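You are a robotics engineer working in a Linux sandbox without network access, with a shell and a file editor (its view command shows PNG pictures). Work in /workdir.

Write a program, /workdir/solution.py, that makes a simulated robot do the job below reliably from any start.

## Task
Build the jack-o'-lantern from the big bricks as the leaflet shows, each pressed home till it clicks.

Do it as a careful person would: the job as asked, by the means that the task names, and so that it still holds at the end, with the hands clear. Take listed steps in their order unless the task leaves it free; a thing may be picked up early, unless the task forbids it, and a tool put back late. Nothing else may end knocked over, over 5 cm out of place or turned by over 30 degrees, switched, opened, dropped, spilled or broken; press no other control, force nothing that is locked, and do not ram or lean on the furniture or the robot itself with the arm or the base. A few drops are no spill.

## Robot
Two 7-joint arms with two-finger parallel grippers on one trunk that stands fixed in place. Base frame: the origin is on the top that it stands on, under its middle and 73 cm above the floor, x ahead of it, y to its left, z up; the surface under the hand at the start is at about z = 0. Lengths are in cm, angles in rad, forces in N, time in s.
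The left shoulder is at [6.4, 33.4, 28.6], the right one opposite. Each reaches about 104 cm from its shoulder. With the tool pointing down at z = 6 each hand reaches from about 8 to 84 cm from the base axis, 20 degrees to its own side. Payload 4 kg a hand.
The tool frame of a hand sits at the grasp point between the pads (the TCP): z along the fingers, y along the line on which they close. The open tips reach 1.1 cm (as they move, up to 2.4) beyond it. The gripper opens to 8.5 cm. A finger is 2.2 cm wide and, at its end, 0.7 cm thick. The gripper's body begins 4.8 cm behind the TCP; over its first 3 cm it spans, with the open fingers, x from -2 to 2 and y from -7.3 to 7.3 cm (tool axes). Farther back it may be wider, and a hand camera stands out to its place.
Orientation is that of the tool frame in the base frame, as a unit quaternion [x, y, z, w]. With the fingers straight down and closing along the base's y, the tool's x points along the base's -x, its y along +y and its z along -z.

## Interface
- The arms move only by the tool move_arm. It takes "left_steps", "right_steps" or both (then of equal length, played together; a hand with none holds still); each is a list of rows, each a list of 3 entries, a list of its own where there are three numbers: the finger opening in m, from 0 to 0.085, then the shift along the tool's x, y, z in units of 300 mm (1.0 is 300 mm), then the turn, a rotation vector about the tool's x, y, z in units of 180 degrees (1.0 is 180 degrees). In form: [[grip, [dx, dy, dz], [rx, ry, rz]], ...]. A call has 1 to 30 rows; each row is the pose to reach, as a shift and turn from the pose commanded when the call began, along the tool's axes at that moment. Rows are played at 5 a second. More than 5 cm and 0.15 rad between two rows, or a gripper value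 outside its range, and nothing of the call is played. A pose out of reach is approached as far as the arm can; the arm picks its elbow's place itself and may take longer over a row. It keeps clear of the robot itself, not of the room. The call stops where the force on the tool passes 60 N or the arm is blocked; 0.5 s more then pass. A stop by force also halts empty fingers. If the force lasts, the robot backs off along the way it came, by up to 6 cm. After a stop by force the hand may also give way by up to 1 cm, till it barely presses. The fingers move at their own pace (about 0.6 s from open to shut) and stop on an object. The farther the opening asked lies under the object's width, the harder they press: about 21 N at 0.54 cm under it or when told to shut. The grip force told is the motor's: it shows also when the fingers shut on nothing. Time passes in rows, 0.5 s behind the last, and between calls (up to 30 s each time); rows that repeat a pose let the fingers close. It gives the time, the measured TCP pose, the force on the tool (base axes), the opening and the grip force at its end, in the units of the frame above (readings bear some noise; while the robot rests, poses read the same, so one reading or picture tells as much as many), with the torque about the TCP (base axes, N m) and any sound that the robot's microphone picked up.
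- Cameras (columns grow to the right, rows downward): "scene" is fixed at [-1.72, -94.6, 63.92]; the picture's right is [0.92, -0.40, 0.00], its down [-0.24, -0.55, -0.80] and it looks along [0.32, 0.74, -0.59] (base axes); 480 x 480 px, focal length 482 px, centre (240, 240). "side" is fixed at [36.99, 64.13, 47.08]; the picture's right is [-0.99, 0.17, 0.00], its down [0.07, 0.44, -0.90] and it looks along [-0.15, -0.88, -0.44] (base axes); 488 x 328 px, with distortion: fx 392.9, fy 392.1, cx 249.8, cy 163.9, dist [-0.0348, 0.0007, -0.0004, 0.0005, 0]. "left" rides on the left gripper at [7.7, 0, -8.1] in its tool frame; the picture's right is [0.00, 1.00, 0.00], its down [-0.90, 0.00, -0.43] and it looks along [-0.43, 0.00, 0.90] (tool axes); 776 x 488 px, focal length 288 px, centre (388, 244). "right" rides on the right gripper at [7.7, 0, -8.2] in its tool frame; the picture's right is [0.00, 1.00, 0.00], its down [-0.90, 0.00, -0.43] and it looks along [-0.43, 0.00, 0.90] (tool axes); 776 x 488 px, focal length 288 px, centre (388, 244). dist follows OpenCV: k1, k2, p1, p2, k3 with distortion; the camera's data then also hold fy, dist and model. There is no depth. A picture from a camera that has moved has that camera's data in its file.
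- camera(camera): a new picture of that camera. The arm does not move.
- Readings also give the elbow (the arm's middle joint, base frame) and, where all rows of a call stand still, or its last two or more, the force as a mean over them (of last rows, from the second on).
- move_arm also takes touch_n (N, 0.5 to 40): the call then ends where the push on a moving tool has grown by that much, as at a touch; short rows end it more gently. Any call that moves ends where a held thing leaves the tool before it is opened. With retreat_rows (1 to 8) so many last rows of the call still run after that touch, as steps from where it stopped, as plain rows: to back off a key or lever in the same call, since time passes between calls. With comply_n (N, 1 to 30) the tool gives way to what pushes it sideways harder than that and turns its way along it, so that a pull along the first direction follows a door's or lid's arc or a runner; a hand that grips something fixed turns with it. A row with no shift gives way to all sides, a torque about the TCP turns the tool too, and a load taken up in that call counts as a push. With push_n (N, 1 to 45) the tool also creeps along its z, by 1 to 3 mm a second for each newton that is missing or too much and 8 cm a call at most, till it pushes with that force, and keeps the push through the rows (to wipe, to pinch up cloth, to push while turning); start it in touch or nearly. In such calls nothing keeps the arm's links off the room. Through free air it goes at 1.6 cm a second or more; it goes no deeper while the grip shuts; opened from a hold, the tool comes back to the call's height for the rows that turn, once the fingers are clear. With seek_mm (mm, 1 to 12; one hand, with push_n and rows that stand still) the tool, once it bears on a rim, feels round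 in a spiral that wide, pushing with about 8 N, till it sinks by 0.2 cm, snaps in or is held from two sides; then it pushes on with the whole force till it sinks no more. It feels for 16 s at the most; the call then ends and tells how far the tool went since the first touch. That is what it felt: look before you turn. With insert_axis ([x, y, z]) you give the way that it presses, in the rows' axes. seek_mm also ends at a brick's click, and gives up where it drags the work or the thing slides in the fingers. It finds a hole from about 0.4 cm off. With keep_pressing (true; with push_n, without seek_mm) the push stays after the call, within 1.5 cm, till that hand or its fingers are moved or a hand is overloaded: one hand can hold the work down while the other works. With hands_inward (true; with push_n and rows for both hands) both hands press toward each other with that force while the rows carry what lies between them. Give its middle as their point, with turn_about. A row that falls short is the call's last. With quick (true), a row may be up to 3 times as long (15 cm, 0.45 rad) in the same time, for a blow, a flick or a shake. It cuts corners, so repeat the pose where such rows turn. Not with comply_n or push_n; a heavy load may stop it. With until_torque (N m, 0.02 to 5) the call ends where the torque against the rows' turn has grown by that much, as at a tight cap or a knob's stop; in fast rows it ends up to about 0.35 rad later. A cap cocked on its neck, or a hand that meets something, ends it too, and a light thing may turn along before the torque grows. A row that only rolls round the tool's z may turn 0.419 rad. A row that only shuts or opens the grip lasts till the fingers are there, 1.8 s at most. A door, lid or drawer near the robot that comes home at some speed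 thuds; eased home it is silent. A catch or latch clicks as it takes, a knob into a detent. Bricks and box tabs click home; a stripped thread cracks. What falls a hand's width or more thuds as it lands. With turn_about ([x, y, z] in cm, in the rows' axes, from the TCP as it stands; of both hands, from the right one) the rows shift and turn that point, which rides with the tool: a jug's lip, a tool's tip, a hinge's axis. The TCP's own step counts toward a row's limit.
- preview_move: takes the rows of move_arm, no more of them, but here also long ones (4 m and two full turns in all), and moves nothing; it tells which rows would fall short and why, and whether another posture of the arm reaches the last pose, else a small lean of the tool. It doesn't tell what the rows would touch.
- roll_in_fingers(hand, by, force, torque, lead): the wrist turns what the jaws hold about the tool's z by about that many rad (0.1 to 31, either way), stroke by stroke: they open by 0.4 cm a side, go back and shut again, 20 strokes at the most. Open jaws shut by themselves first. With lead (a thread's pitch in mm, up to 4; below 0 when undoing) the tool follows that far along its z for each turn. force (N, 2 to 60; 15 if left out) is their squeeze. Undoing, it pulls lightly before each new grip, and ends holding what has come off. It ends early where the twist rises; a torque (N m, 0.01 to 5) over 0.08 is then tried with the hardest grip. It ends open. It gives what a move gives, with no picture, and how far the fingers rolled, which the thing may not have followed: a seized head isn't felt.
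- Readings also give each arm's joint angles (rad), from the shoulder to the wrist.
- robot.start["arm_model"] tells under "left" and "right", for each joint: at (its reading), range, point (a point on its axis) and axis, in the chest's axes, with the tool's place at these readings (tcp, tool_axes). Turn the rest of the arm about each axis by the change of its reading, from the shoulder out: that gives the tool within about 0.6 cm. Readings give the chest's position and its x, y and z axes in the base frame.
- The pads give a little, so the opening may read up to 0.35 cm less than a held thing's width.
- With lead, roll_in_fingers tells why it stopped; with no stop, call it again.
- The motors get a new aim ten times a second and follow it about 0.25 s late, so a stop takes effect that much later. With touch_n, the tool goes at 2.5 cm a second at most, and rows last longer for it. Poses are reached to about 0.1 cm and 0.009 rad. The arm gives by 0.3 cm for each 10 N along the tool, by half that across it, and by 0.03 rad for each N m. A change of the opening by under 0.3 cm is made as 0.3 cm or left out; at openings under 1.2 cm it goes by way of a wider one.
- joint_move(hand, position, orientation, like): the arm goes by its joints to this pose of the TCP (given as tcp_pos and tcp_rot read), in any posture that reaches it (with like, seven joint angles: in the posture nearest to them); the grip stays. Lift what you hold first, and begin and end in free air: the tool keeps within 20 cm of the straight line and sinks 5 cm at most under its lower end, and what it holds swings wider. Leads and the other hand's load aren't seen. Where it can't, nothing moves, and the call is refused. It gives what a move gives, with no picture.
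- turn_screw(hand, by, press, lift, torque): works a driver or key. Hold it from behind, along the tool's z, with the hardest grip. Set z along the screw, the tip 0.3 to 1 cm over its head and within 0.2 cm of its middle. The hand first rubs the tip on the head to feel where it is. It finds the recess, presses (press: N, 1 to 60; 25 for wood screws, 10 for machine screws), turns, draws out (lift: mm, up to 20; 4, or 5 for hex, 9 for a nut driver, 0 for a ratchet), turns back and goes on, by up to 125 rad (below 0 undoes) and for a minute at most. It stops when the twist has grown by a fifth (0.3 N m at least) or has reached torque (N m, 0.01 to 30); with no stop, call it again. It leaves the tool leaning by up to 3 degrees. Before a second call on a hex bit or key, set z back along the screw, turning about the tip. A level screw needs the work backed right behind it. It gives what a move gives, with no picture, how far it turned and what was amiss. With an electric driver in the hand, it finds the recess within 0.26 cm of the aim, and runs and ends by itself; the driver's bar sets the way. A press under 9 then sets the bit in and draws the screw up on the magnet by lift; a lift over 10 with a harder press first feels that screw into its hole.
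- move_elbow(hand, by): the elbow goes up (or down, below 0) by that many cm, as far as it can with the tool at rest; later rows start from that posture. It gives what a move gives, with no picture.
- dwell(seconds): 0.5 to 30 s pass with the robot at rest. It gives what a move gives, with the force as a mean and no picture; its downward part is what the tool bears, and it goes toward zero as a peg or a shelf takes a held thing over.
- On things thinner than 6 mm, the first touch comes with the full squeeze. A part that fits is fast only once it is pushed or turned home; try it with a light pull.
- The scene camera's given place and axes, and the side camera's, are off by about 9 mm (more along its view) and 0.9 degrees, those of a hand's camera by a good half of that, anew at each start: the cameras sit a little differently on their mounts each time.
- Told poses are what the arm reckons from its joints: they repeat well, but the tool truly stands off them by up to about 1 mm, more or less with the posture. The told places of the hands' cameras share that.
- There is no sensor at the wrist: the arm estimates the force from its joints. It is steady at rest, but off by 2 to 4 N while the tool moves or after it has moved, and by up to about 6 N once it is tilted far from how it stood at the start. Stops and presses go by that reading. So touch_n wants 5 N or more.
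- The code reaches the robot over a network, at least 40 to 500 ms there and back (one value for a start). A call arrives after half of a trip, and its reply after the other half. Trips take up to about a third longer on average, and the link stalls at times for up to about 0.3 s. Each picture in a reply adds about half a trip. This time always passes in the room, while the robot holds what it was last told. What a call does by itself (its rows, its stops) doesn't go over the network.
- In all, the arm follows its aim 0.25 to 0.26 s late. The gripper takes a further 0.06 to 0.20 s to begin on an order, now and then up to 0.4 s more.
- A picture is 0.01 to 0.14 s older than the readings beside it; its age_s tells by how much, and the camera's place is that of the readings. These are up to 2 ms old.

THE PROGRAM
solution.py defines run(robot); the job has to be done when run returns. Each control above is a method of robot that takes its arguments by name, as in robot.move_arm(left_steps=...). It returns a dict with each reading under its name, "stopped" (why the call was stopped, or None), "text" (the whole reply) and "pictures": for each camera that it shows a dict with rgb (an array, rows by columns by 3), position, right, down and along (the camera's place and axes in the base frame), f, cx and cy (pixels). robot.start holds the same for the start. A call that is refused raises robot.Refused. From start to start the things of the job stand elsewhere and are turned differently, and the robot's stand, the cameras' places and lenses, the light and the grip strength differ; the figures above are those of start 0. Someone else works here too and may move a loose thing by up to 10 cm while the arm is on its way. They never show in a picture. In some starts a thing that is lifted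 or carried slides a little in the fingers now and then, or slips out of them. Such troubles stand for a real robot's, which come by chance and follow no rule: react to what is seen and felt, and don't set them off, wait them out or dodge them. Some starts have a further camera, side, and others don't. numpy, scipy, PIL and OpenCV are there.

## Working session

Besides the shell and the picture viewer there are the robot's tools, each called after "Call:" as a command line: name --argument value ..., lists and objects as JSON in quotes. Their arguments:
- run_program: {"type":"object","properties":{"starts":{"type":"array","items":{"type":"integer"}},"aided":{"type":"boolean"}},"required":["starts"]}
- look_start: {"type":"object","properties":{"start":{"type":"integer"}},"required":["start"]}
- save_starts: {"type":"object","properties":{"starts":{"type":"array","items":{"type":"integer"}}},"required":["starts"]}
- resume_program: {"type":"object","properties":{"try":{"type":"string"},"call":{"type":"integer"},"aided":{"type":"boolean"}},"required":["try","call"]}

Start 0 reads:
clock: 0.0
left_tcp_pos: [37.57, 1.48, 27.62]
left_tcp_rot: [0.0, 1.0, -0.001, 0.0]
left_ft_force: [0.0, 0.0, 0.0]
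left_moment: [0.0, 0.0, 0.0]
left_gripper_width: 8.52
left_gripper_force: 0.0
left_joint angles: [0.726, 0.358, -0.08, 1.52, 0.03, 1.264, 2.334]
left_elbow: [17.3, 23.71, 68.01]
right_tcp_pos: [46.92, -50.45, 32.69]
right_tcp_rot: [0.0, 1.0, 0.0, 0.0]
right_ft_force: [0.0, 0.0, 0.0]
right_moment: [0.0, 0.0, 0.0]
right_gripper_width: 8.52
right_gripper_force: 0.0
right_joint angles: [0.105, 0.372, 0.761, 1.421, -0.255, 1.449, -2.491]
right_elbow: [21.7, -32.1, 67.6]
chest position: [0.0, -0.01, 28.58]
chest axes: [[1.0, 0.0, 0.0], [0.0, 1.0, 0.0], [0.0, 0.0, 1.0]]
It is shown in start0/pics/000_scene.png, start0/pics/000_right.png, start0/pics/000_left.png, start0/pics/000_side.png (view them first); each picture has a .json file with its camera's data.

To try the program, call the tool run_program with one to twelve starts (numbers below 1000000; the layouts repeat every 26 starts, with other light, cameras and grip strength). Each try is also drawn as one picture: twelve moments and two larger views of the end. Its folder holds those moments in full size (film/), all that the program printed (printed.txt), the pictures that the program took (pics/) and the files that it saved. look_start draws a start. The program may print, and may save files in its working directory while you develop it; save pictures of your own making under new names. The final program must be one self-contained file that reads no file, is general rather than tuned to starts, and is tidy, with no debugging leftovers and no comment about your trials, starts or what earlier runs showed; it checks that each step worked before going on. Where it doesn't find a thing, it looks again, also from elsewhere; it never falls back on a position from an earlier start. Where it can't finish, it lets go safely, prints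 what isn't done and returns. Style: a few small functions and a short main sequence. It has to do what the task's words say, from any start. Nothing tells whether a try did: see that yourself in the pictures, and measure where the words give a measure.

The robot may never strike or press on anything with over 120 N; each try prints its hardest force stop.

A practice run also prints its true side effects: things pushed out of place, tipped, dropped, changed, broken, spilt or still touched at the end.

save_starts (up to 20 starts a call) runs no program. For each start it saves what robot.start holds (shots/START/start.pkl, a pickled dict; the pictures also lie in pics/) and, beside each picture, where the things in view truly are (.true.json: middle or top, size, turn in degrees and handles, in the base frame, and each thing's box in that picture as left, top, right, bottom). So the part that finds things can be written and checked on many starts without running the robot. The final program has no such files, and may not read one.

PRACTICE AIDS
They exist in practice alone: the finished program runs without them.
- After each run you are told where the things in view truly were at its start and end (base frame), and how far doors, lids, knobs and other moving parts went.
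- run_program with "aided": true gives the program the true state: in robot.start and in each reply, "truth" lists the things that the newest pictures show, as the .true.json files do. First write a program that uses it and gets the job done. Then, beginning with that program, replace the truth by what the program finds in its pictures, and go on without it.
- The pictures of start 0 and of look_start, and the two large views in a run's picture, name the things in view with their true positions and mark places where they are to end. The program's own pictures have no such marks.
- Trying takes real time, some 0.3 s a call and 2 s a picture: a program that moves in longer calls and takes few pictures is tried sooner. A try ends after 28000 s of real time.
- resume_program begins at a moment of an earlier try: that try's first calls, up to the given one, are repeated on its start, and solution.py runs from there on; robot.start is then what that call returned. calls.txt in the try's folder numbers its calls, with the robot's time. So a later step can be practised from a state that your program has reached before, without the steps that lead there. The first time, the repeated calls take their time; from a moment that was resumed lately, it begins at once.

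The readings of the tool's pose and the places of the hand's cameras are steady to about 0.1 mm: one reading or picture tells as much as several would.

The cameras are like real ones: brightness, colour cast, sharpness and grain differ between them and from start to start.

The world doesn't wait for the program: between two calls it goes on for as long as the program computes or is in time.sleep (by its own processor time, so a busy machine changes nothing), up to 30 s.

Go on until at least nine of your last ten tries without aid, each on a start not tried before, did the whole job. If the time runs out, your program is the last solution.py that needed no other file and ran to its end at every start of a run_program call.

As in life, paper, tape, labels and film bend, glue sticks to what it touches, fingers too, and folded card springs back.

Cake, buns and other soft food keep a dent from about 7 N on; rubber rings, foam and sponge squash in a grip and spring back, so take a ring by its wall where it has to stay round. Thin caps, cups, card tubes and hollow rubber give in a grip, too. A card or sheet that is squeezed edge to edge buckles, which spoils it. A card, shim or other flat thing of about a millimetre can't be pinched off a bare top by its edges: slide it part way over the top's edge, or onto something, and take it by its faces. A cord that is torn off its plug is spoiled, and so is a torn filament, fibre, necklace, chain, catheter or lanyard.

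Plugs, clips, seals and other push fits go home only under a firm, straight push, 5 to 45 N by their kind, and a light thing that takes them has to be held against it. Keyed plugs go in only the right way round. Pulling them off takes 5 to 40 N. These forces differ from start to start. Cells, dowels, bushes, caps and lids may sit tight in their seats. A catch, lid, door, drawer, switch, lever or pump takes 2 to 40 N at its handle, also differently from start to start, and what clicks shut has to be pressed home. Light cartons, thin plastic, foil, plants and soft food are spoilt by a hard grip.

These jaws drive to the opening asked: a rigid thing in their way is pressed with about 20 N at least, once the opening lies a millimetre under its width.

```bash
cd /workdir; ls -laR . | head -60; cat start0/pics/*.json | head -150; nproc; free -g; python3 -V
```

```text
.:
total 16
drwxr-xr-x  4 agent agent 4096 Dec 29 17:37 .
drwxr-xr-x 22 root  root  4096 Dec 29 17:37 ..
drwxr-xr-x  2 agent agent 4096 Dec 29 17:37 pics
drwxr-xr-x  3 agent agent 4096 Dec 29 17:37 start0

./pics:
total 8
drwxr-xr-x 2 agent agent 4096 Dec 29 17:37 .
drwxr-xr-x 4 agent agent 4096 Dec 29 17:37 ..

./start0:
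total 12
drwxr-xr-x 3 agent agent 4096 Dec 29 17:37 .
drwxr-xr-x 4 agent agent 4096 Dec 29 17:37 ..
drwxr-xr-x 2 agent agent 4096 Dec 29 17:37 pics

./start0/pics:
total 1784
drwxr-xr-x 2 agent agent   4096 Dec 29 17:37 .
drwxr-xr-x 3 agent agent   4096 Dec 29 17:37 ..
-rw-r--r-- 1 agent agent    193 Jan  1  1970 000_left.json
-rw-r--r-- 1 agent agent 500588 Jan  1  1970 000_left.png
-rw-r--r-- 1 agent agent    192 Jan  1  1970 000_right.json
-rw-r--r-- 1 agent agent 596001 Jan  1  1970 000_right.png
-rw-r--r-- 1 agent agent    193 Jan  1  1970 000_scene.json
-rw-r--r-- 1 agent agent 436382 Jan  1  1970 000_scene.png
-rw-r--r-- 1 agent agent    273 Jan  1  1970 000_side.json
-rw-r--r-- 1 agent agent 258993 Jan  1  1970 000_side.png
{"position": [29.94, 1.46, 35.76], "right": [0.0015, 1.0, -0.0018], "down": [0.9025, -0.0006, 0.4308], "along": [0.4308, -0.0023, -0.9025], "f": 288.1, "cx": 388.0, "cy": 244.0, "age_s": 0.026}{"position": [39.3, -50.43, 40.89], "right": [0.0018, 1.0, -0.0015], "down": [0.9026, -0.001, 0.4304], "along": [0.4304, -0.0021, -0.9026], "f": 288.1, "cx": 388.0, "cy": 244.0, "age_s": 0.05}{"position": [-1.72, -94.6, 63.92], "right": [0.9163, -0.4006, 0.0], "down": [-0.2383, -0.5451, -0.8038], "along": [0.322, 0.7365, -0.5949], "f": 482.1, "cx": 240.0, "cy": 240.0, "age_s": 0.02}{"position": [36.99, 64.13, 47.08], "right": [-0.986, 0.1669, 0.0], "down": [0.0737, 0.4354, -0.8972], "along": [-0.1498, -0.8846, -0.4416], "f": 392.9, "cx": 249.8, "cy": 163.9, "fy": 392.1, "dist": [-0.0348, 0.0007, -0.0004, 0.0005, 0], "model": "radial", "age_s": 0.042}2
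               total        used        free      shared  buff/cache   available
Mem:               3           0           3           0           0           3
Swap:              0           0           0
Python 3.13.15
```

View /workdir/start0/pics/000_scene.png

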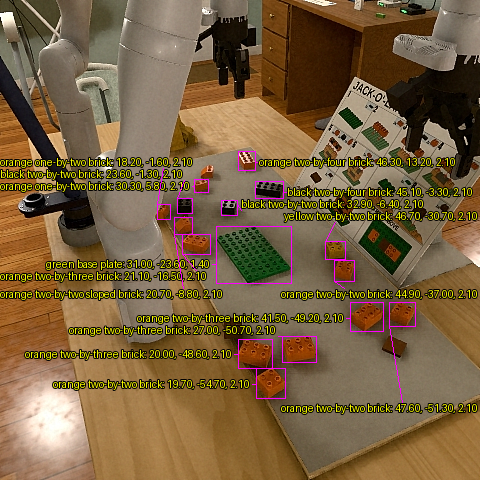

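View /workdir/start0/pics/000_right.png

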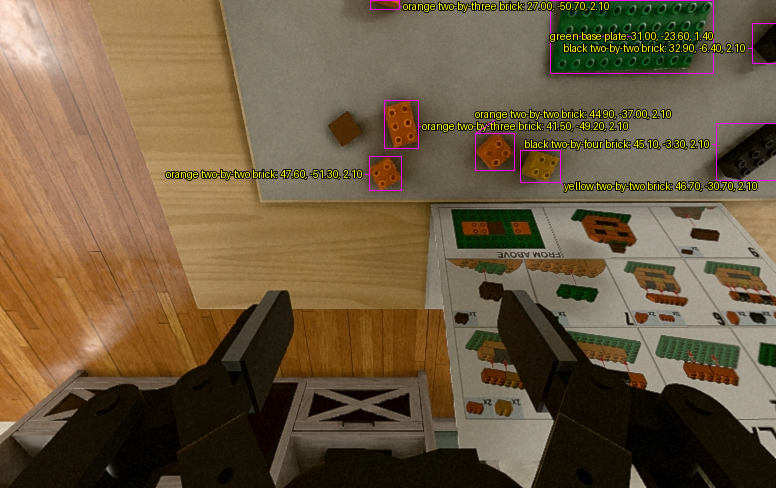

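View /workdir/start0/pics/000_left.png

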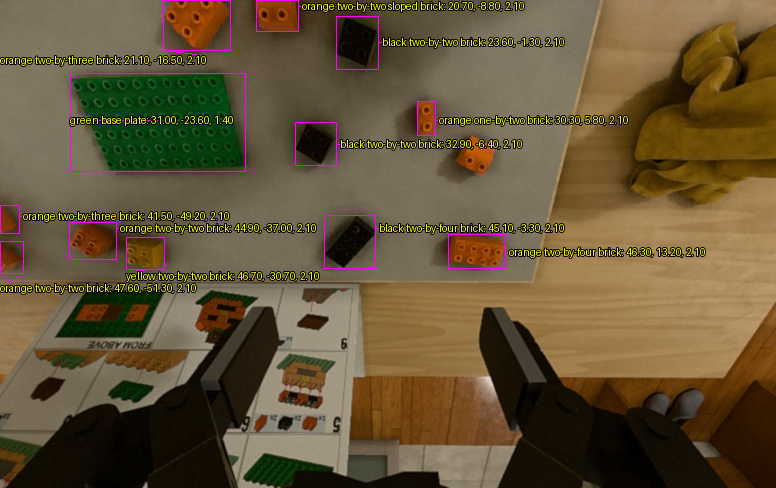

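View /workdir/start0/pics/000_side.png

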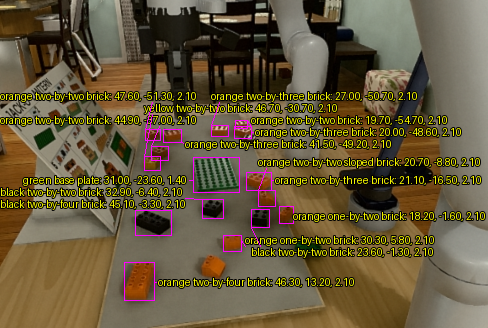

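Call:
save_starts --starts '[0,1,2,3,4,5,6,7,8,9,10,11,12,13,14,15,16,17,18,19]'

```text
shots/0: start.pkl, pics/000_scene.true.json, pics/000_right.true.json, pics/000_left.true.json, pics/000_side.true.json
shots/1: start.pkl, pics/000_scene.true.json, pics/000_right.true.json, pics/000_left.true.json, pics/000_side.true.json
shots/2: start.pkl, pics/000_scene.true.json, pics/000_right.true.json, pics/000_left.true.json, pics/000_side.true.json
shots/3: start.pkl, pics/000_scene.true.json, pics/000_right.true.json, pics/000_left.true.json, pics/000_side.true.json
shots/4: start.pkl, pics/000_scene.true.json, pics/000_right.true.json, pics/000_left.true.json, pics/000_side.true.json
shots/5: start.pkl, pics/000_scene.true.json, pics/000_right.true.json, pics/000_left.true.json, pics/000_side.true.json
shots/6: start.pkl, pics/000_scene.true.json, pics/000_right.true.json, pics/000_left.true.json, pics/000_side.true.json
shots/7: start.pkl, pics/000_scene.true.json, pics/000_right.true.json, pics/000_left.true.json, pics/000_side.true.json
shots/8: start.pkl, pics/000_scene.true.json, pics/000_right.true.json, pics/000_left.true.json, pics/000_side.true.json
shots/9: start.pkl, pics/000_scene.true.json, pics/000_right.true.json, pics/000_left.true.json, pics/000_side.true.json
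shots/10: start.pkl, pics/000_scene.true.json, pics/000_right.true.json, pics/000_left.true.json, pics/000_side.true.json
shots/11: start.pkl, pics/000_scene.true.json, pics/000_right.true.json, pics/000_left.true.json, pics/000_side.true.json
shots/12: start.pkl, pics/000_scene.true.json, pics/000_right.true.json, pics/000_left.true.json, pics/000_side.true.json
shots/13: start.pkl, pics/000_scene.true.json, pics/000_right.true.json, pics/000_left.true.json, pics/000_side.true.json
shots/14: start.pkl, pics/000_scene.true.json, pics/000_right.true.json, pics/000_left.true.json, pics/000_side.true.json
shots/15: start.pkl, pics/000_scene.true.json, pics/000_right.true.json, pics/000_left.true.json, pics/000_side.true.json
shots/16: start.pkl, pics/000_scene.true.json, pics/000_right.true.json, pics/000_left.true.json, pics/000_side.true.json
shots/17: start.pkl, pics/000_scene.true.json, pics/000_right.true.json, pics/000_left.true.json, pics/000_side.true.json
shots/18: start.pkl, pics/000_scene.true.json, pics/000_right.true.json, pics/000_left.true.json, pics/000_side.true.json
shots/19: start.pkl, pics/000_scene.true.json, pics/000_right.true.json, pics/000_left.true.json, pics/000_side.true.json
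```

```bash
cd /workdir; ls -R shots | head -40; cat shots/0/pics/*scene*.true.json; python3 -c "
import pickle
d=pickle.load(open('shots/0/start.pkl','rb'))
for k,v in d.items():
    if k=='pictures':
        for c,p in v.items(): print(c,{a:(b if a!='rgb' else b.shape) for a,b in p.items()})
    else: print(k,v)
"
```

```text
shots:
0
1
10
11
12
13
14
15
16
17
18
19
2
3
4
5
6
7
8
9

shots/0:
pics
start.pkl

shots/0/pics:
000_left.json
000_left.png
000_left.true.json
000_right.json
000_right.png
000_right.true.json
000_scene.json
000_scene.png
000_scene.true.json
000_side.json
000_side.png
000_side.true.json

{"time_s": 0.0, "things": [{"name": "green base plate", "centre": [31.0, -23.6, 1.4], "size": [16.0, 9.6, 1.1], "yaw": -89.0, "tilt": 0, "foot_top_z": [0.9, 2.0], "box": [216, 226, 291, 283]}, {"name": "orange two-by-three brick", "centre": [41.5, -49.2, 2.1], "size": [4.8, 3.2, 2.3], "yaw": -165.0, "tilt": 0, "foot_top_z": [0.9, 3.2], "box": [350, 302, 383, 331]}, {"name": "orange two-by-three brick", "centre": [20.0, -48.6, 2.1], "size": [4.8, 3.2, 2.3], "yaw": 137.0, "tilt": 0, "foot_top_z": [0.9, 3.2], "box": [238, 339, 272, 368]}, {"name": "orange two-by-two brick", "centre": [19.7, -54.7, 2.1], "size": [3.2, 3.2, 2.3], "yaw": 11.0, "tilt": 0, "foot_top_z": [0.9, 3.2], "box": [256, 368, 285, 398]}, {"name": "black two-by-four brick", "centre": [45.1, -3.3, 2.1], "size": [6.4, 3.2, 2.3], "yaw": -41.0, "tilt": 0, "foot_top_z": [0.9, 3.2], "box": [255, 181, 283, 198]}, {"name": "orange two-by-two brick", "centre": [44.9, -37.0, 2.1], "size": [3.2, 3.2, 2.3], "yaw": -45.0, "tilt": 0, "foot_top_z": [0.9, 3.2], "box": [334, 260, 354, 281]}, {"name": "orange two-by-three brick", "centre": [21.1, -16.5, 2.1], "size": [4.8, 3.2, 2.3], "yaw": 133.0, "tilt": 0, "foot_top_z":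 [0.9, 3.2], "box": [182, 234, 210, 254]}, {"name": "yellow two-by-two brick", "centre": [46.7, -30.7, 2.1], "size": [3.2, 3.2, 2.3], "yaw": -16.0, "tilt": 0, "foot_top_z": [0.9, 3.2], "box": [325, 241, 345, 259]}, {"name": "orange two-by-three brick", "centre": [27.0, -50.7, 2.1], "size": [4.8, 3.2, 2.3], "yaw": 167.0, "tilt": 0, "foot_top_z": [0.9, 3.2], "box": [282, 336, 316, 362]}, {"name": "orange one-by-two brick", "centre": [30.3, 5.8, 2.1], "size": [3.2, 1.6, 2.3], "yaw": 6.0, "tilt": 0, "foot_top_z": [0.9, 3.2], "box": [194, 179, 208, 192]}, {"name": "black two-by-two brick", "centre": [32.9, -6.4, 2.1], "size": [3.2, 3.2, 2.3], "yaw": 58.0, "tilt": 0, "foot_top_z": [0.9, 3.2], "box": [221, 200, 237, 215]}, {"name": "orange two-by-two brick", "centre": [47.6, -51.3, 2.1], "size": [3.2, 3.2, 2.3], "yaw": 120.0, "tilt": 0, "foot_top_z": [0.9, 3.2], "box": [389, 302, 415, 326]}, {"name": "black two-by-two brick", "centre": [23.6, -1.3, 2.1], "size": [3.2, 3.2, 2.3], "yaw": 69.0, "tilt": 0, "foot_top_z": [0.9, 3.2], "box": [177, 198, 192, 213]}, {"name": "orange one-by-two brick", "centre": [18.2, -1.6, 2.1], "size": [3.2, 1.6, 2.3], "yaw": 46.0, "tilt": 0, "foot_top_z": [0.9, 3.2], "box": [157, 204, 170, 219]}, {"name": "orange two-by-two sloped brick", "centre": [20.7, -8.8, 2.1], "size": [3.2, 3.2, 2.3], "yaw": 180.0, "tilt": 0, "foot_top_z": [0.9, 3.2], "box": [174, 217, 192, 234]}, {"name": "orange two-by-four brick", "centre": [46.3, 13.2, 2.1], "size": [6.4, 3.2, 2.3], "yaw": 81.0, "tilt": 0, "foot_top_z": [0.9, 3.2], "box": [238, 151, 255, 170]}]}stopped None
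text clock: 0.0
left_tcp_pos: [37.57, 1.48, 27.62]
left_tcp_rot: [0.0, 1.0, -0.001, 0.0]
left_ft_force: [0.0, 0.0, 0.0]
left_moment: [0.0, 0.0, 0.0]
left_gripper_width: 8.52
left_gripper_force: 0.0
left_joint angles: [0.726, 0.358, -0.08, 1.52, 0.03, 1.264, 2.334]
left_elbow: [17.3, 23.71, 68.01]
right_tcp_pos: [46.92, -50.45, 32.69]
right_tcp_rot: [0.0, 1.0, 0.0, 0.0]
right_ft_force: [0.0, 0.0, 0.0]
right_moment: [0.0, 0.0, 0.0]
right_gripper_width: 8.52
right_gripper_force: 0.0
right_joint angles: [0.105, 0.372, 0.761, 1.421, -0.255, 1.449, -2.491]
right_elbow: [21.7, -32.1, 67.6]
chest position: [0.0, -0.01, 28.58]
chest axes: [[1.0, 0.0, 0.0], [0.0, 1.0, 0.0], [0.0, 0.0, 1.0]]
clock 0.0
left_tcp_pos [37.57, 1.48, 27.62]
left_tcp_rot [0.0, 1.0, -0.001, 0.0]
left_ft_force [0.0, 0.0, 0.0]
left_moment [0.0, 0.0, 0.0]
left_gripper_width 8.52
left_gripper_force 0.0
left_joint angles [0.726, 0.358, -0.08, 1.52, 0.03, 1.264, 2.334]
left_elbow [17.3, 23.71, 68.01]
right_tcp_pos [46.92, -50.45, 32.69]
right_tcp_rot [0.0, 1.0, 0.0, 0.0]
right_ft_force [0.0, 0.0, 0.0]
right_moment [0.0, 0.0, 0.0]
right_gripper_width 8.52
right_gripper_force 0.0
right_joint angles [0.105, 0.372, 0.761, 1.421, -0.255, 1.449, -2.491]
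right_elbow [21.7, -32.1, 67.6]
chest position [0.0, -0.01, 28.58]
chest axes [[1.0, 0.0, 0.0], [0.0, 1.0, 0.0], [0.0, 0.0, 1.0]]
scene {'position': array([ -1.72, -94.6 ,  63.92]), 'right': array([ 0.9163, -0.4006,  0.    ]), 'down': array([-0.2383, -0.5451, -0.8038]), 'along': array([ 0.322 ,  0.7365, -0.5949]), 'f': 482.1, 'cx': 240.0, 'cy': 240.0, 'age_s': 0.02, 'rgb': (480, 480, 3)}
right {'position': array([ 39.3 , -50.43,  40.89]), 'right': array([ 0.0018,  1.    , -0.0015]), 'down': array([ 0.9026, -0.001 ,  0.4304]), 'along': array([ 0.4304, -0.0021, -0.9026]), 'f': 288.1, 'cx': 388.0, 'cy': 244.0, 'age_s': 0.05, 'rgb': (488, 776, 3)}
left {'position': array([29.94,  1.46, 35.76]), 'right': array([ 0.0015,  1.    , -0.0018]), 'down': array([ 9.025e-01, -6.000e-04,  4.308e-01]), 'along': array([ 0.4308, -0.0023, -0.9025]), 'f': 288.1, 'cx': 388.0, 'cy': 244.0, 'age_s': 0.026, 'rgb': (488, 776, 3)}
side {'position': array([36.99, 64.13, 47.08]), 'right': array([-0.986 ,  0.1669,  0.    ]), 'down': array([ 0.0737,  0.4354, -0.8972]), 'along': array([-0.1498, -0.8846, -0.4416]), 'f': 392.9, 'cx': 249.8, 'cy': 163.9, 'fy': 392.1, 'dist': array([-0.0348,  0.0007, -0.0004,  0.0005,  0.    ]), 'model': 'radial', 'age_s': 0.042, 'rgb': (328, 488, 3)}
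arm_model {'left': {'at': [0.72536, 0.35779, -0.07941, 1.52001, 0.02897, 1.26379, 2.33368], 'range': [[-3.05433, 3.05433], [-2.19911, 2.19911], [-3.05433, 3.05433], [0.03491, 2.53073], [-3.05433, 3.05433], [-2.04204, 2.04204], [-3.05433, 3.05433]], 'point': [[6.0, 33.0, -12.83], [6.36, 33.4, 0.0], [12.29, 28.99, 19.71], [17.35, 23.66, 39.43], [30.61, 8.84, 33.17], [37.58, 1.52, 29.98], [37.57, 1.49, 13.24]], 'axis': [[0.0, 0.0, -1.0], [0.6635, 0.7482, 0.0], [0.262, -0.2323, 0.9367], [0.717, 0.6966, -0.0278], [0.6584, -0.6897, -0.3012], [0.7233, 0.6906, -0.0002], [0.0006, -0.0009, -1.0]], 'slides': [False, False, False, False, False, False, False], 'tcp': [37.58, 1.48, -0.97], 'tool_axes': [[-1.0, 0.0006, -0.0006], [0.0006, 1.0, -0.0009], [0.0006, -0.0009, -1.0]]}, 'right': {'at': [0.10542, 0.3721, 0.76009, 1.42035, -0.25482, 1.44897, -2.49146], 'range': [[-3.05433, 3.05433], [-2.19911, 2.19911], [-3.05433, 3.05433], [0.03491, 2.53073], [-3.05433, 3.05433], [-2.04204, 2.04204], [-3.05433, 3.05433]], 'point': [[6.0, -33.0, -12.83], [6.06, -33.53, 0.0], [13.73, -33.36, 19.6], [21.7, -32.05, 39.04], [38.52, -44.09, 36.36], [46.89, -50.44, 35.08], [46.91, -50.44, 18.33]], 'axis': [[0.0, 0.0, 1.0], [-0.1053, 0.9944, 0.0], [-0.3616, -0.0383, -0.9315], [0.562, 0.7883, -0.2506], [-0.7897, 0.6014, 0.121], [0.6058, 0.7956, -0.0004], [-0.0002, 0.0006, 1.0]], 'slides': [False, False, False, False, False, False, False], 'tcp': [46.91, -50.45, 4.13], 'tool_axes': [[-1.0, 0.0006, -0.0002], [0.0006, 1.0, -0.0006], [0.0002, -0.0006, -1.0]]}}
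```

Call:
save_starts --starts '[20,21,22,23,24,25,26,27,28,29,30,31]'

```text
shots/20: start.pkl, pics/000_scene.true.json, pics/000_right.true.json, pics/000_left.true.json, pics/000_side.true.json
shots/21: start.pkl, pics/000_scene.true.json, pics/000_right.true.json, pics/000_left.true.json, pics/000_side.true.json
shots/22: start.pkl, pics/000_scene.true.json, pics/000_right.true.json, pics/000_left.true.json, pics/000_side.true.json
shots/23: start.pkl, pics/000_scene.true.json, pics/000_right.true.json, pics/000_left.true.json, pics/000_side.true.json
shots/24: start.pkl, pics/000_scene.true.json, pics/000_right.true.json, pics/000_left.true.json, pics/000_side.true.json
shots/25: start.pkl, pics/000_scene.true.json, pics/000_right.true.json, pics/000_left.true.json, pics/000_side.true.json
shots/26: start.pkl, pics/000_scene.true.json, pics/000_right.true.json, pics/000_left.true.json, pics/000_side.true.json
shots/27: start.pkl, pics/000_scene.true.json, pics/000_right.true.json, pics/000_left.true.json, pics/000_side.true.json
shots/28: start.pkl, pics/000_scene.true.json, pics/000_right.true.json, pics/000_left.true.json, pics/000_side.true.json
shots/29: start.pkl, pics/000_scene.true.json, pics/000_right.true.json, pics/000_left.true.json, pics/000_side.true.json
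shots/30: start.pkl, pics/000_scene.true.json, pics/000_right.true.json, pics/000_left.true.json, pics/000_side.true.json
shots/31: start.pkl, pics/000_scene.true.json, pics/000_right.true.json, pics/000_left.true.json, pics/000_side.true.json
```

```bash
cd /workdir; mkdir -p tmp; cat > tools_montage.py <<'E'
import pickle,numpy as np,cv2,sys
from PIL import Image
def load(s): return pickle.load(open(f'shots/{s}/start.pkl','rb'))
ims=[]
for s in range(12):
    p=load(s)['pictures']
    im=cv2.resize(p['scene']['rgb'],(480,480))
    cv2.putText(im,str(s),(5,25),0,0.9,(255,255,0),2)
    ims.append(im)
    print(s,{c:(v['rgb'].shape,v['f'],'dist' in v) for c,v in p.items()})
Image.fromarray(np.vstack([np.hstack(ims[i:i+4]) for i in range(0,12,4)])).save('tmp/m.png')
E
python3 tools_montage.py
```

```text
0 {'scene': ((480, 480, 3), 482.1, False), 'right': ((488, 776, 3), 288.1, False), 'left': ((488, 776, 3), 288.1, False), 'side': ((328, 488, 3), 392.9, True)}
1 {'scene': ((480, 480, 3), 534.7, False), 'right': ((488, 776, 3), 288.1, False), 'left': ((488, 776, 3), 288.1, False), 'side': ((328, 488, 3), 390.9, True)}
2 {'scene': ((480, 480, 3), 425.7, False), 'right': ((488, 776, 3), 288.1, False), 'left': ((488, 776, 3), 288.1, False), 'side': ((328, 488, 3), 404.1, True)}
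3 {'scene': ((480, 480, 3), 659.4, False), 'right': ((488, 776, 3), 288.1, False), 'left': ((488, 776, 3), 288.1, False), 'side': ((328, 488, 3), 412.9, True)}
4 {'scene': ((480, 480, 3), 399.6, False), 'right': ((488, 776, 3), 288.1, False), 'left': ((488, 776, 3), 288.1, False), 'side': ((328, 488, 3), 426.2, True)}
5 {'scene': ((480, 480, 3), 428.1, False), 'right': ((488, 776, 3), 288.1, False), 'left': ((488, 776, 3), 288.1, False), 'side': ((328, 488, 3), 389.1, True)}
6 {'scene': ((480, 480, 3), 431.2, False), 'right': ((488, 776, 3), 288.1, False), 'left': ((488, 776, 3), 288.1, False), 'side': ((328, 488, 3), 380.2, True)}
7 {'scene': ((480, 480, 3), 633.4, False), 'right': ((488, 776, 3), 288.1, False), 'left': ((488, 776, 3), 288.1, False), 'side': ((328, 488, 3), 426.2, True)}
8 {'scene': ((480, 480, 3), 454.7, False), 'right': ((488, 776, 3), 288.1, False), 'left': ((488, 776, 3), 288.1, False), 'side': ((328, 488, 3), 426.2, True)}
9 {'scene': ((480, 480, 3), 440.4, False), 'right': ((488, 776, 3), 288.1, False), 'left': ((488, 776, 3), 288.1, False), 'side': ((328, 488, 3), 406.0, True)}
10 {'scene': ((480, 480, 3), 544.1, False), 'right': ((488, 776, 3), 288.1, False), 'left': ((488, 776, 3), 288.1, False), 'side': ((328, 488, 3), 363.3, True)}
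11 {'scene': ((480, 480, 3), 519.4, False), 'right': ((488, 776, 3), 288.1, False), 'left': ((488, 776, 3), 288.1, False), 'side': ((328, 488, 3), 426.2, True)}
```

View /workdir/tmp/m.png

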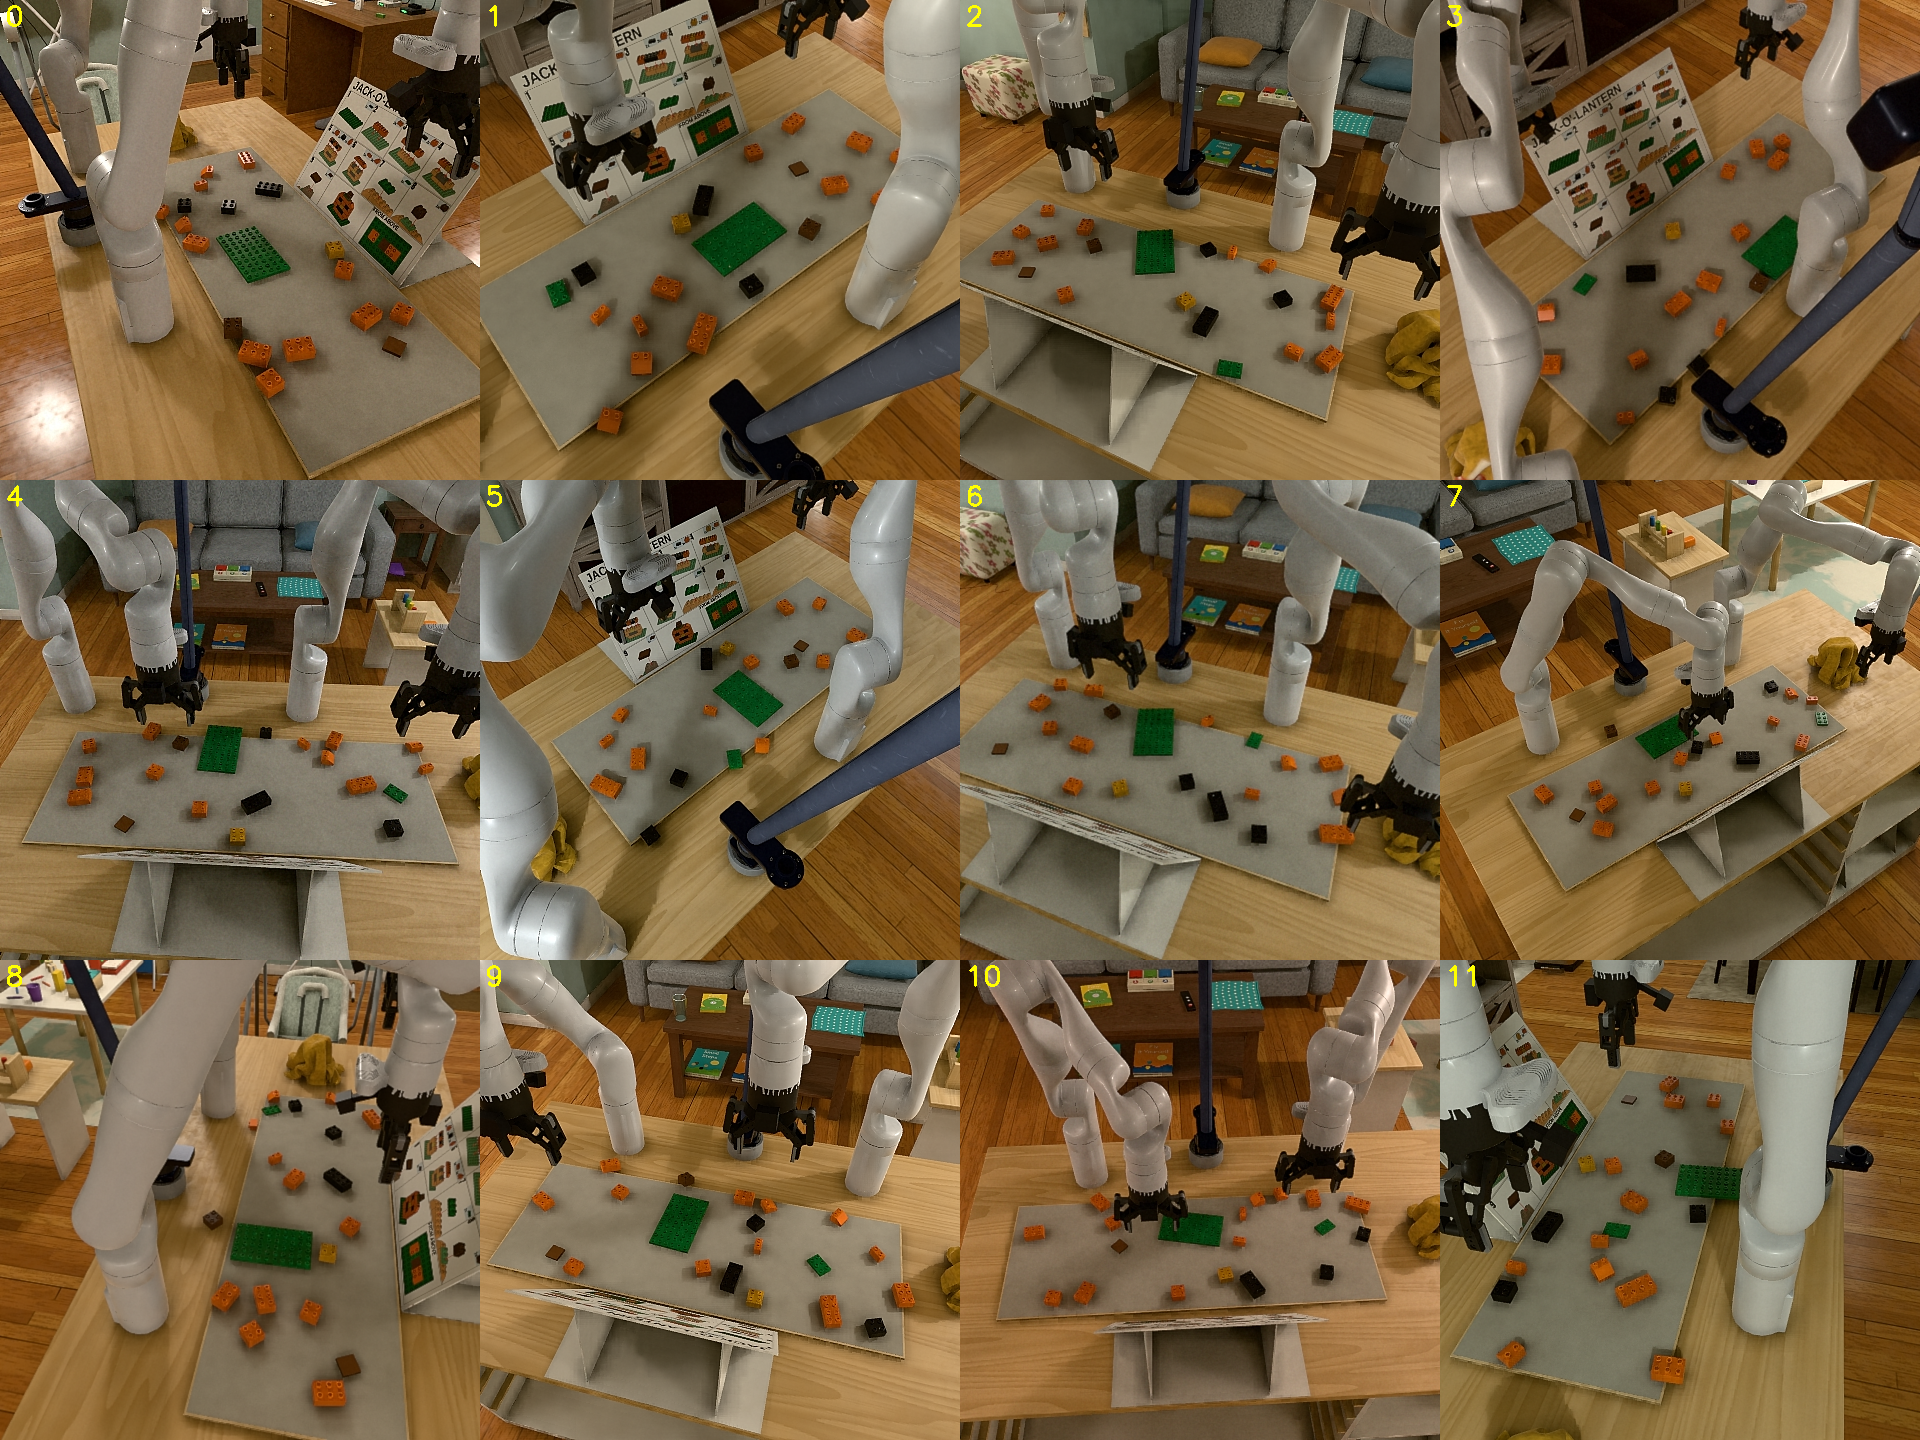

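```bash
cd /workdir; cat > tools_truth.py <<'E'
import json,glob,pickle,sys
def truth(s):
    T={}
    for f in glob.glob(f'shots/{s}/pics/*.true.json'):
        for t in json.load(open(f))['things']:
            T[(t['name'],tuple(t['centre']))]=t
    return list(T.values())
if __name__=='__main__':
    for s in map(int,sys.argv[1:]):
        d=pickle.load(open(f'shots/{s}/start.pkl','rb'))
        print('==',s,d['left_tcp_pos'],d['right_tcp_pos'],d['chest position'],d['arm_model']['left']['point'][0],list(d['pictures']))
        for t in sorted(truth(s),key=lambda t:t['name']):
            print('  ',t['name'],t['centre'],t['size'],t['yaw'],t['tilt'],t['foot_top_z'],{k:v for k,v in t.items() if k not in('name','centre','size','yaw','tilt','foot_top_z','box')})
E
python3 tools_truth.py 0 1 2 3 9 11
```

```text
== 0 [37.57, 1.48, 27.62] [46.92, -50.45, 32.69] [0.0, -0.01, 28.58] [6.0, 33.0, -12.83] ['scene', 'right', 'left', 'side']
   black two-by-four brick [45.1, -3.3, 2.1] [6.4, 3.2, 2.3] -41.0 0 [0.9, 3.2] {}
   black two-by-two brick [32.9, -6.4, 2.1] [3.2, 3.2, 2.3] 58.0 0 [0.9, 3.2] {}
   black two-by-two brick [23.6, -1.3, 2.1] [3.2, 3.2, 2.3] 69.0 0 [0.9, 3.2] {}
   green base plate [31.0, -23.6, 1.4] [16.0, 9.6, 1.1] -89.0 0 [0.9, 2.0] {}
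   orange one-by-two brick [30.3, 5.8, 2.1] [3.2, 1.6, 2.3] 6.0 0 [0.9, 3.2] {}
   orange one-by-two brick [18.2, -1.6, 2.1] [3.2, 1.6, 2.3] 46.0 0 [0.9, 3.2] {}
   orange two-by-four brick [46.3, 13.2, 2.1] [6.4, 3.2, 2.3] 81.0 0 [0.9, 3.2] {}
   orange two-by-three brick [41.5, -49.2, 2.1] [4.8, 3.2, 2.3] -165.0 0 [0.9, 3.2] {}
   orange two-by-three brick [20.0, -48.6, 2.1] [4.8, 3.2, 2.3] 137.0 0 [0.9, 3.2] {}
   orange two-by-three brick [21.1, -16.5, 2.1] [4.8, 3.2, 2.3] 133.0 0 [0.9, 3.2] {}
   orange two-by-three brick [27.0, -50.7, 2.1] [4.8, 3.2, 2.3] 167.0 0 [0.9, 3.2] {}
   orange two-by-two brick [19.7, -54.7, 2.1] [3.2, 3.2, 2.3] 11.0 0 [0.9, 3.2] {}
   orange two-by-two brick [44.9, -37.0, 2.1] [3.2, 3.2, 2.3] -45.0 0 [0.9, 3.2] {}
   orange two-by-two brick [47.6, -51.3, 2.1] [3.2, 3.2, 2.3] 120.0 0 [0.9, 3.2] {}
   orange two-by-two sloped brick [20.7, -8.8, 2.1] [3.2, 3.2, 2.3] 180.0 0 [0.9, 3.2] {}
   yellow two-by-two brick [46.7, -30.7, 2.1] [3.2, 3.2, 2.3] -16.0 0 [0.9, 3.2] {}
== 1 [37.43, -4.08, 25.59] [41.05, -47.41, 28.06] [0.01, -0.02, 28.59] [6.0, 33.0, -12.83] ['scene', 'right', 'left', 'side']
   black two-by-four brick [42.2, -23.6, 2.1] [6.4, 3.2, 2.3] 131.0 0 [0.9, 3.2] {}
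   black two-by-two brick [21.1, -17.9, 2.1] [3.2, 3.2, 2.3] -6.0 0 [0.9, 3.2] {}
   black two-by-two brick [42.0, 3.9, 2.1] [3.2, 3.2, 2.3] -92.0 0 [0.9, 3.2] {}
   green base plate [31.0, -23.6, 1.4] [16.0, 9.6, 1.1] -89.0 0 [0.9, 2.0] {}
   orange one-by-two brick [32.9, 5.9, 2.1] [3.2, 1.6, 2.3] 103.0 0 [0.9, 3.2] {}
   orange one-by-two brick [27.0, 1.8, 2.1] [3.2, 1.6, 2.3] -9.0 0 [0.9, 3.2] {}
   orange two-by-four brick [19.3, -5.5, 2.1] [6.4, 3.2, 2.3] 123.0 0 [0.9, 3.2] {}
   orange two-by-three brick [28.6, -46.8, 2.1] [4.8, 3.2, 2.3] -117.0 0 [0.9, 3.2] {}
   orange two-by-three brick [34.0, -60.2, 2.1] [4.8, 3.2, 2.3] -163.0 0 [0.9, 3.2] {}
   orange two-by-three brick [30.1, -6.0, 2.1] [4.8, 3.2, 2.3] 29.0 0 [0.9, 3.2] {}
   orange two-by-three brick [47.4, -53.2, 2.1] [4.8, 3.2, 2.3] 102.0 0 [0.9, 3.2] {}
   orange two-by-two brick [19.9, -51.5, 2.1] [3.2, 3.2, 2.3] -179.0 0 [0.9, 3.2] {}
   orange two-by-two brick [46.0, -40.1, 2.1] [3.2, 3.2, 2.3] 163.0 0 [0.9, 3.2] {}
   orange two-by-two brick [25.4, -63.6, 2.1] [3.2, 3.2, 2.3] 91.0 0 [0.9, 3.2] {}
   orange two-by-two sloped brick [21.2, 5.4, 2.1] [3.2, 3.2, 2.3] 143.0 0 [0.9, 3.2] {}
   yellow two-by-two brick [40.2, -16.6, 2.1] [3.2, 3.2, 2.3] -114.0 0 [0.9, 3.2] {}
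== 2 [48.51, 52.67, 33.44] [37.57, -2.6, 30.77] [-0.02, -0.01, 28.57] [6.0, 33.0, -12.83] ['scene', 'right', 'left', 'side']
   black two-by-four brick [40.9, 24.5, 2.1] [6.4, 3.2, 2.3] -3.0 0 [0.9, 3.2] {}
   black two-by-two brick [28.2, 37.9, 2.1] [3.2, 3.2, 2.3] -133.0 0 [0.9, 3.2] {}
   black two-by-two brick [19.6, 16.2, 2.1] [3.2, 3.2, 2.3] 53.0 0 [0.9, 3.2] {}
   green base plate [24.8, 3.7, 1.4] [16.0, 9.6, 1.1] -152.0 0 [0.9, 2.0] {}
   orange one-by-two brick [18.2, 22.2, 2.1] [3.2, 1.6, 2.3] 3.0 0 [0.9, 3.2] {}
   orange one-by-two brick [30.2, 48.9, 2.1] [3.2, 1.6, 2.3] -170.0 0 [0.9, 3.2] {}
   orange two-by-four brick [23.5, 48.1, 2.1] [6.4, 3.2, 2.3] -12.0 0 [0.9, 3.2] {}
   orange two-by-three brick [42.8, -29.2, 2.1] [4.8, 3.2, 2.3] 119.0 0 [0.9, 3.2] {}
   orange two-by-three brick [34.0, -22.7, 2.1] [4.8, 3.2, 2.3] 138.0 0 [0.9, 3.2] {}
   orange two-by-three brick [39.7, 50.4, 2.1] [4.8, 3.2, 2.3] -25.0 0 [0.9, 3.2] {}
   orange two-by-three brick [24.5, -17.6, 2.1] [4.8, 3.2, 2.3] -164.0 0 [0.9, 3.2] {}
   orange two-by-two brick [33.0, -32.1, 2.1] [3.2, 3.2, 2.3] 82.0 0 [0.9, 3.2] {}
   orange two-by-two brick [46.7, -7.5, 2.1] [3.2, 3.2, 2.3] -132.0 0 [0.9, 3.2] {}
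   orange two-by-two brick [22.7, -31.6, 2.1] [3.2, 3.2, 2.3] -62.0 0 [0.9, 3.2] {}
   orange two-by-two sloped brick [40.5, 43.6, 2.1] [3.2, 3.2, 2.3] 170.0 0 [0.9, 3.2] {}
   yellow two-by-two brick [37.5, 18.2, 2.1] [3.2, 3.2, 2.3] -25.0 0 [0.9, 3.2] {}
== 3 [54.25, -3.0, 32.72] [43.43, -58.4, 26.72] [-0.01, 0.01, 28.57] [6.0, 33.0, -12.83] ['scene', 'right', 'left', 'side']
   black two-by-four brick [35.5, -12.5, 2.1] [6.4, 3.2, 2.3] -134.0 0 [0.9, 3.2] {}
   black two-by-two brick [11.8, -4.9, 1.7] [3.2, 3.2, 2.3] -179.0 23 [0.0, 3.4] {}
   black two-by-two brick [11.9, 3.8, 1.8] [3.2, 3.2, 2.3] -140.0 17 [0.0, 3.6] {}
   green base plate [18.5, -39.3, 1.4] [16.0, 9.6, 1.1] -89.0 0 [0.9, 2.0] {}
   orange one-by-two brick [14.3, -14.3, 2.1] [3.2, 1.6, 2.3] 115.0 0 [0.9, 3.2] {}
   orange one-by-two brick [14.4, 12.2, 2.1] [3.2, 1.6, 2.3] 51.0 0 [0.9, 3.2] {}
   orange two-by-four brick [33.7, 15.6, 2.1] [6.4, 3.2, 2.3] 44.0 0 [0.9, 3.2] {}
   orange two-by-three brick [23.5, -21.0, 2.1] [4.8, 3.2, 2.3] -162.0 0 [0.9, 3.2] {}
   orange two-by-three brick [35.1, -59.5, 2.1] [4.8, 3.2, 2.3] -83.0 0 [0.9, 3.2] {}
   orange two-by-three brick [24.4, -12.4, 2.1] [4.8, 3.2, 2.3] -92.0 0 [0.9, 3.2] {}
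   orange two-by-three brick [41.4, -59.0, 2.1] [4.8, 3.2, 2.3] -40.0 0 [0.9, 3.2] {}
   orange two-by-two brick [38.5, -65.4, 2.1] [3.2, 3.2, 2.3] -105.0 0 [0.9, 3.2] {}
   orange two-by-two brick [41.5, -48.2, 2.1] [3.2, 3.2, 2.3] -155.0 0 [0.9, 3.2] {}
   orange two-by-two brick [27.2, -35.8, 2.1] [3.2, 3.2, 2.3] 78.0 0 [0.9, 3.2] {}
   orange two-by-two sloped brick [42.6, 7.8, 2.1] [3.2, 3.2, 2.3] 141.0 0 [0.9, 3.2] {}
   yellow two-by-two brick [38.6, -25.6, 2.1] [3.2, 3.2, 2.3] 143.0 0 [0.9, 3.2] {}
== 9 [36.25, 9.81, 34.7] [45.23, -30.14, 33.22] [-0.01, -0.0, 28.57] [6.0, 33.0, -12.83] ['scene', 'right', 'left', 'side']
   black two-by-four brick [42.9, 5.8, 2.1] [6.4, 3.2, 2.3] 173.0 0 [0.9, 3.2] {}
   black two-by-two brick [47.4, 36.5, 2.1] [3.2, 3.2, 2.3] -160.0 0 [0.9, 3.2] {}
   black two-by-two brick [26.9, 8.1, 2.1] [3.2, 3.2, 2.3] 148.0 0 [0.9, 3.2] {}
   green base plate [30.3, -9.9, 1.4] [16.0, 9.6, 1.1] 176.0 0 [0.9, 2.0] {}
   orange one-by-two brick [29.2, 36.6, 2.1] [3.2, 1.6, 2.3] 42.0 0 [0.9, 3.2] {}
   orange one-by-two brick [33.4, 9.9, 2.1] [3.2, 1.6, 2.3] -178.0 0 [0.9, 3.2] {}
   orange two-by-four brick [45.9, 27.4, 2.1] [6.4, 3.2, 2.3] -164.0 0 [0.9, 3.2] {}
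   orange two-by-three brick [16.5, -33.9, 1.8] [4.8, 3.2, 2.3] -53.0 13 [0.0, 3.5] {}
   orange two-by-three brick [19.7, 3.8, 2.1] [4.8, 3.2, 2.3] 89.0 0 [0.9, 3.2] {}
   orange two-by-three brick [38.5, 42.1, 2.1] [4.8, 3.2, 2.3] -165.0 0 [0.9, 3.2] {}
   orange two-by-three brick [32.5, -45.2, 2.1] [4.8, 3.2, 2.3] 63.0 0 [0.9, 3.2] {}
   orange two-by-two brick [25.2, -27.5, 2.1] [3.2, 3.2, 2.3] -19.0 0 [0.9, 3.2] {}
   orange two-by-two brick [42.1, -0.9, 2.1] [3.2, 3.2, 2.3] -67.0 0 [0.9, 3.2] {}
   orange two-by-two brick [48.6, -29.1, 2.1] [3.2, 3.2, 2.3] -102.0 0 [0.9, 3.2] {}
   orange two-by-two sloped brick [20.6, 10.3, 2.1] [3.2, 3.2, 2.3] 124.0 0 [0.9, 3.2] {}
   yellow two-by-two brick [46.7, 11.7, 2.1] [3.2, 3.2, 2.3] 90.0 0 [0.9, 3.2] {}
== 11 [34.63, 51.85, 35.57] [37.53, 2.38, 29.04] [-0.01, 0.0, 28.58] [6.0, 33.0, -12.83] ['scene', 'right', 'left', 'side']
   black two-by-four brick [47.9, 23.8, 2.1] [6.4, 3.2, 2.3] -96.0 0 [0.9, 3.2] {}
   black two-by-two brick [48.8, 39.8, 2.1] [3.2, 3.2, 2.3] 1.0 0 [0.9, 3.2] {}
   black two-by-two brick [20.5, 13.9, 2.1] [3.2, 3.2, 2.3] 104.0 0 [0.9, 3.2] {}
   green base plate [19.0, 3.0, 1.4] [16.0, 9.6, 1.1] 7.0 0 [0.9, 2.0] {}
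   orange one-by-two brick [36.8, 25.2, 2.1] [3.2, 1.6, 2.3] -169.0 0 [0.9, 3.2] {}
   orange one-by-two brick [49.2, 34.6, 2.1] [3.2, 1.6, 2.3] 179.0 0 [0.9, 3.2] {}
   orange two-by-four brick [27.0, 34.6, 2.1] [6.4, 3.2, 2.3] -137.0 0 [0.9, 3.2] {}
   orange two-by-three brick [37.8, -32.9, 2.1] [4.8, 3.2, 2.3] 72.0 0 [0.9, 3.2] {}
   orange two-by-three brick [34.4, -24.9, 2.1] [4.8, 3.2, 2.3] 179.0 0 [0.9, 3.2] {}
   orange two-by-three brick [18.1, 47.6, 2.1] [4.8, 3.2, 2.3] -176.0 0 [0.9, 3.2] {}
   orange two-by-three brick [33.7, 13.4, 2.1] [4.8, 3.2, 2.3] 155.0 0 [0.9, 3.2] {}
   orange two-by-two brick [19.5, -16.7, 2.1] [3.2, 3.2, 2.3] 9.0 0 [0.9, 3.2] {}
   orange two-by-two brick [41.5, 3.4, 2.1] [3.2, 3.2, 2.3] -147.0 0 [0.9, 3.2] {}
   orange two-by-two brick [24.7, -27.4, 2.1] [3.2, 3.2, 2.3] 91.0 0 [0.9, 3.2] {}
   orange two-by-two sloped brick [34.1, 31.6, 2.1] [3.2, 3.2, 2.3] 138.0 0 [0.9, 3.2] {}
   yellow two-by-two brick [47.3, 4.1, 2.1] [3.2, 3.2, 2.3] -58.0 0 [0.9, 3.2] {}
```

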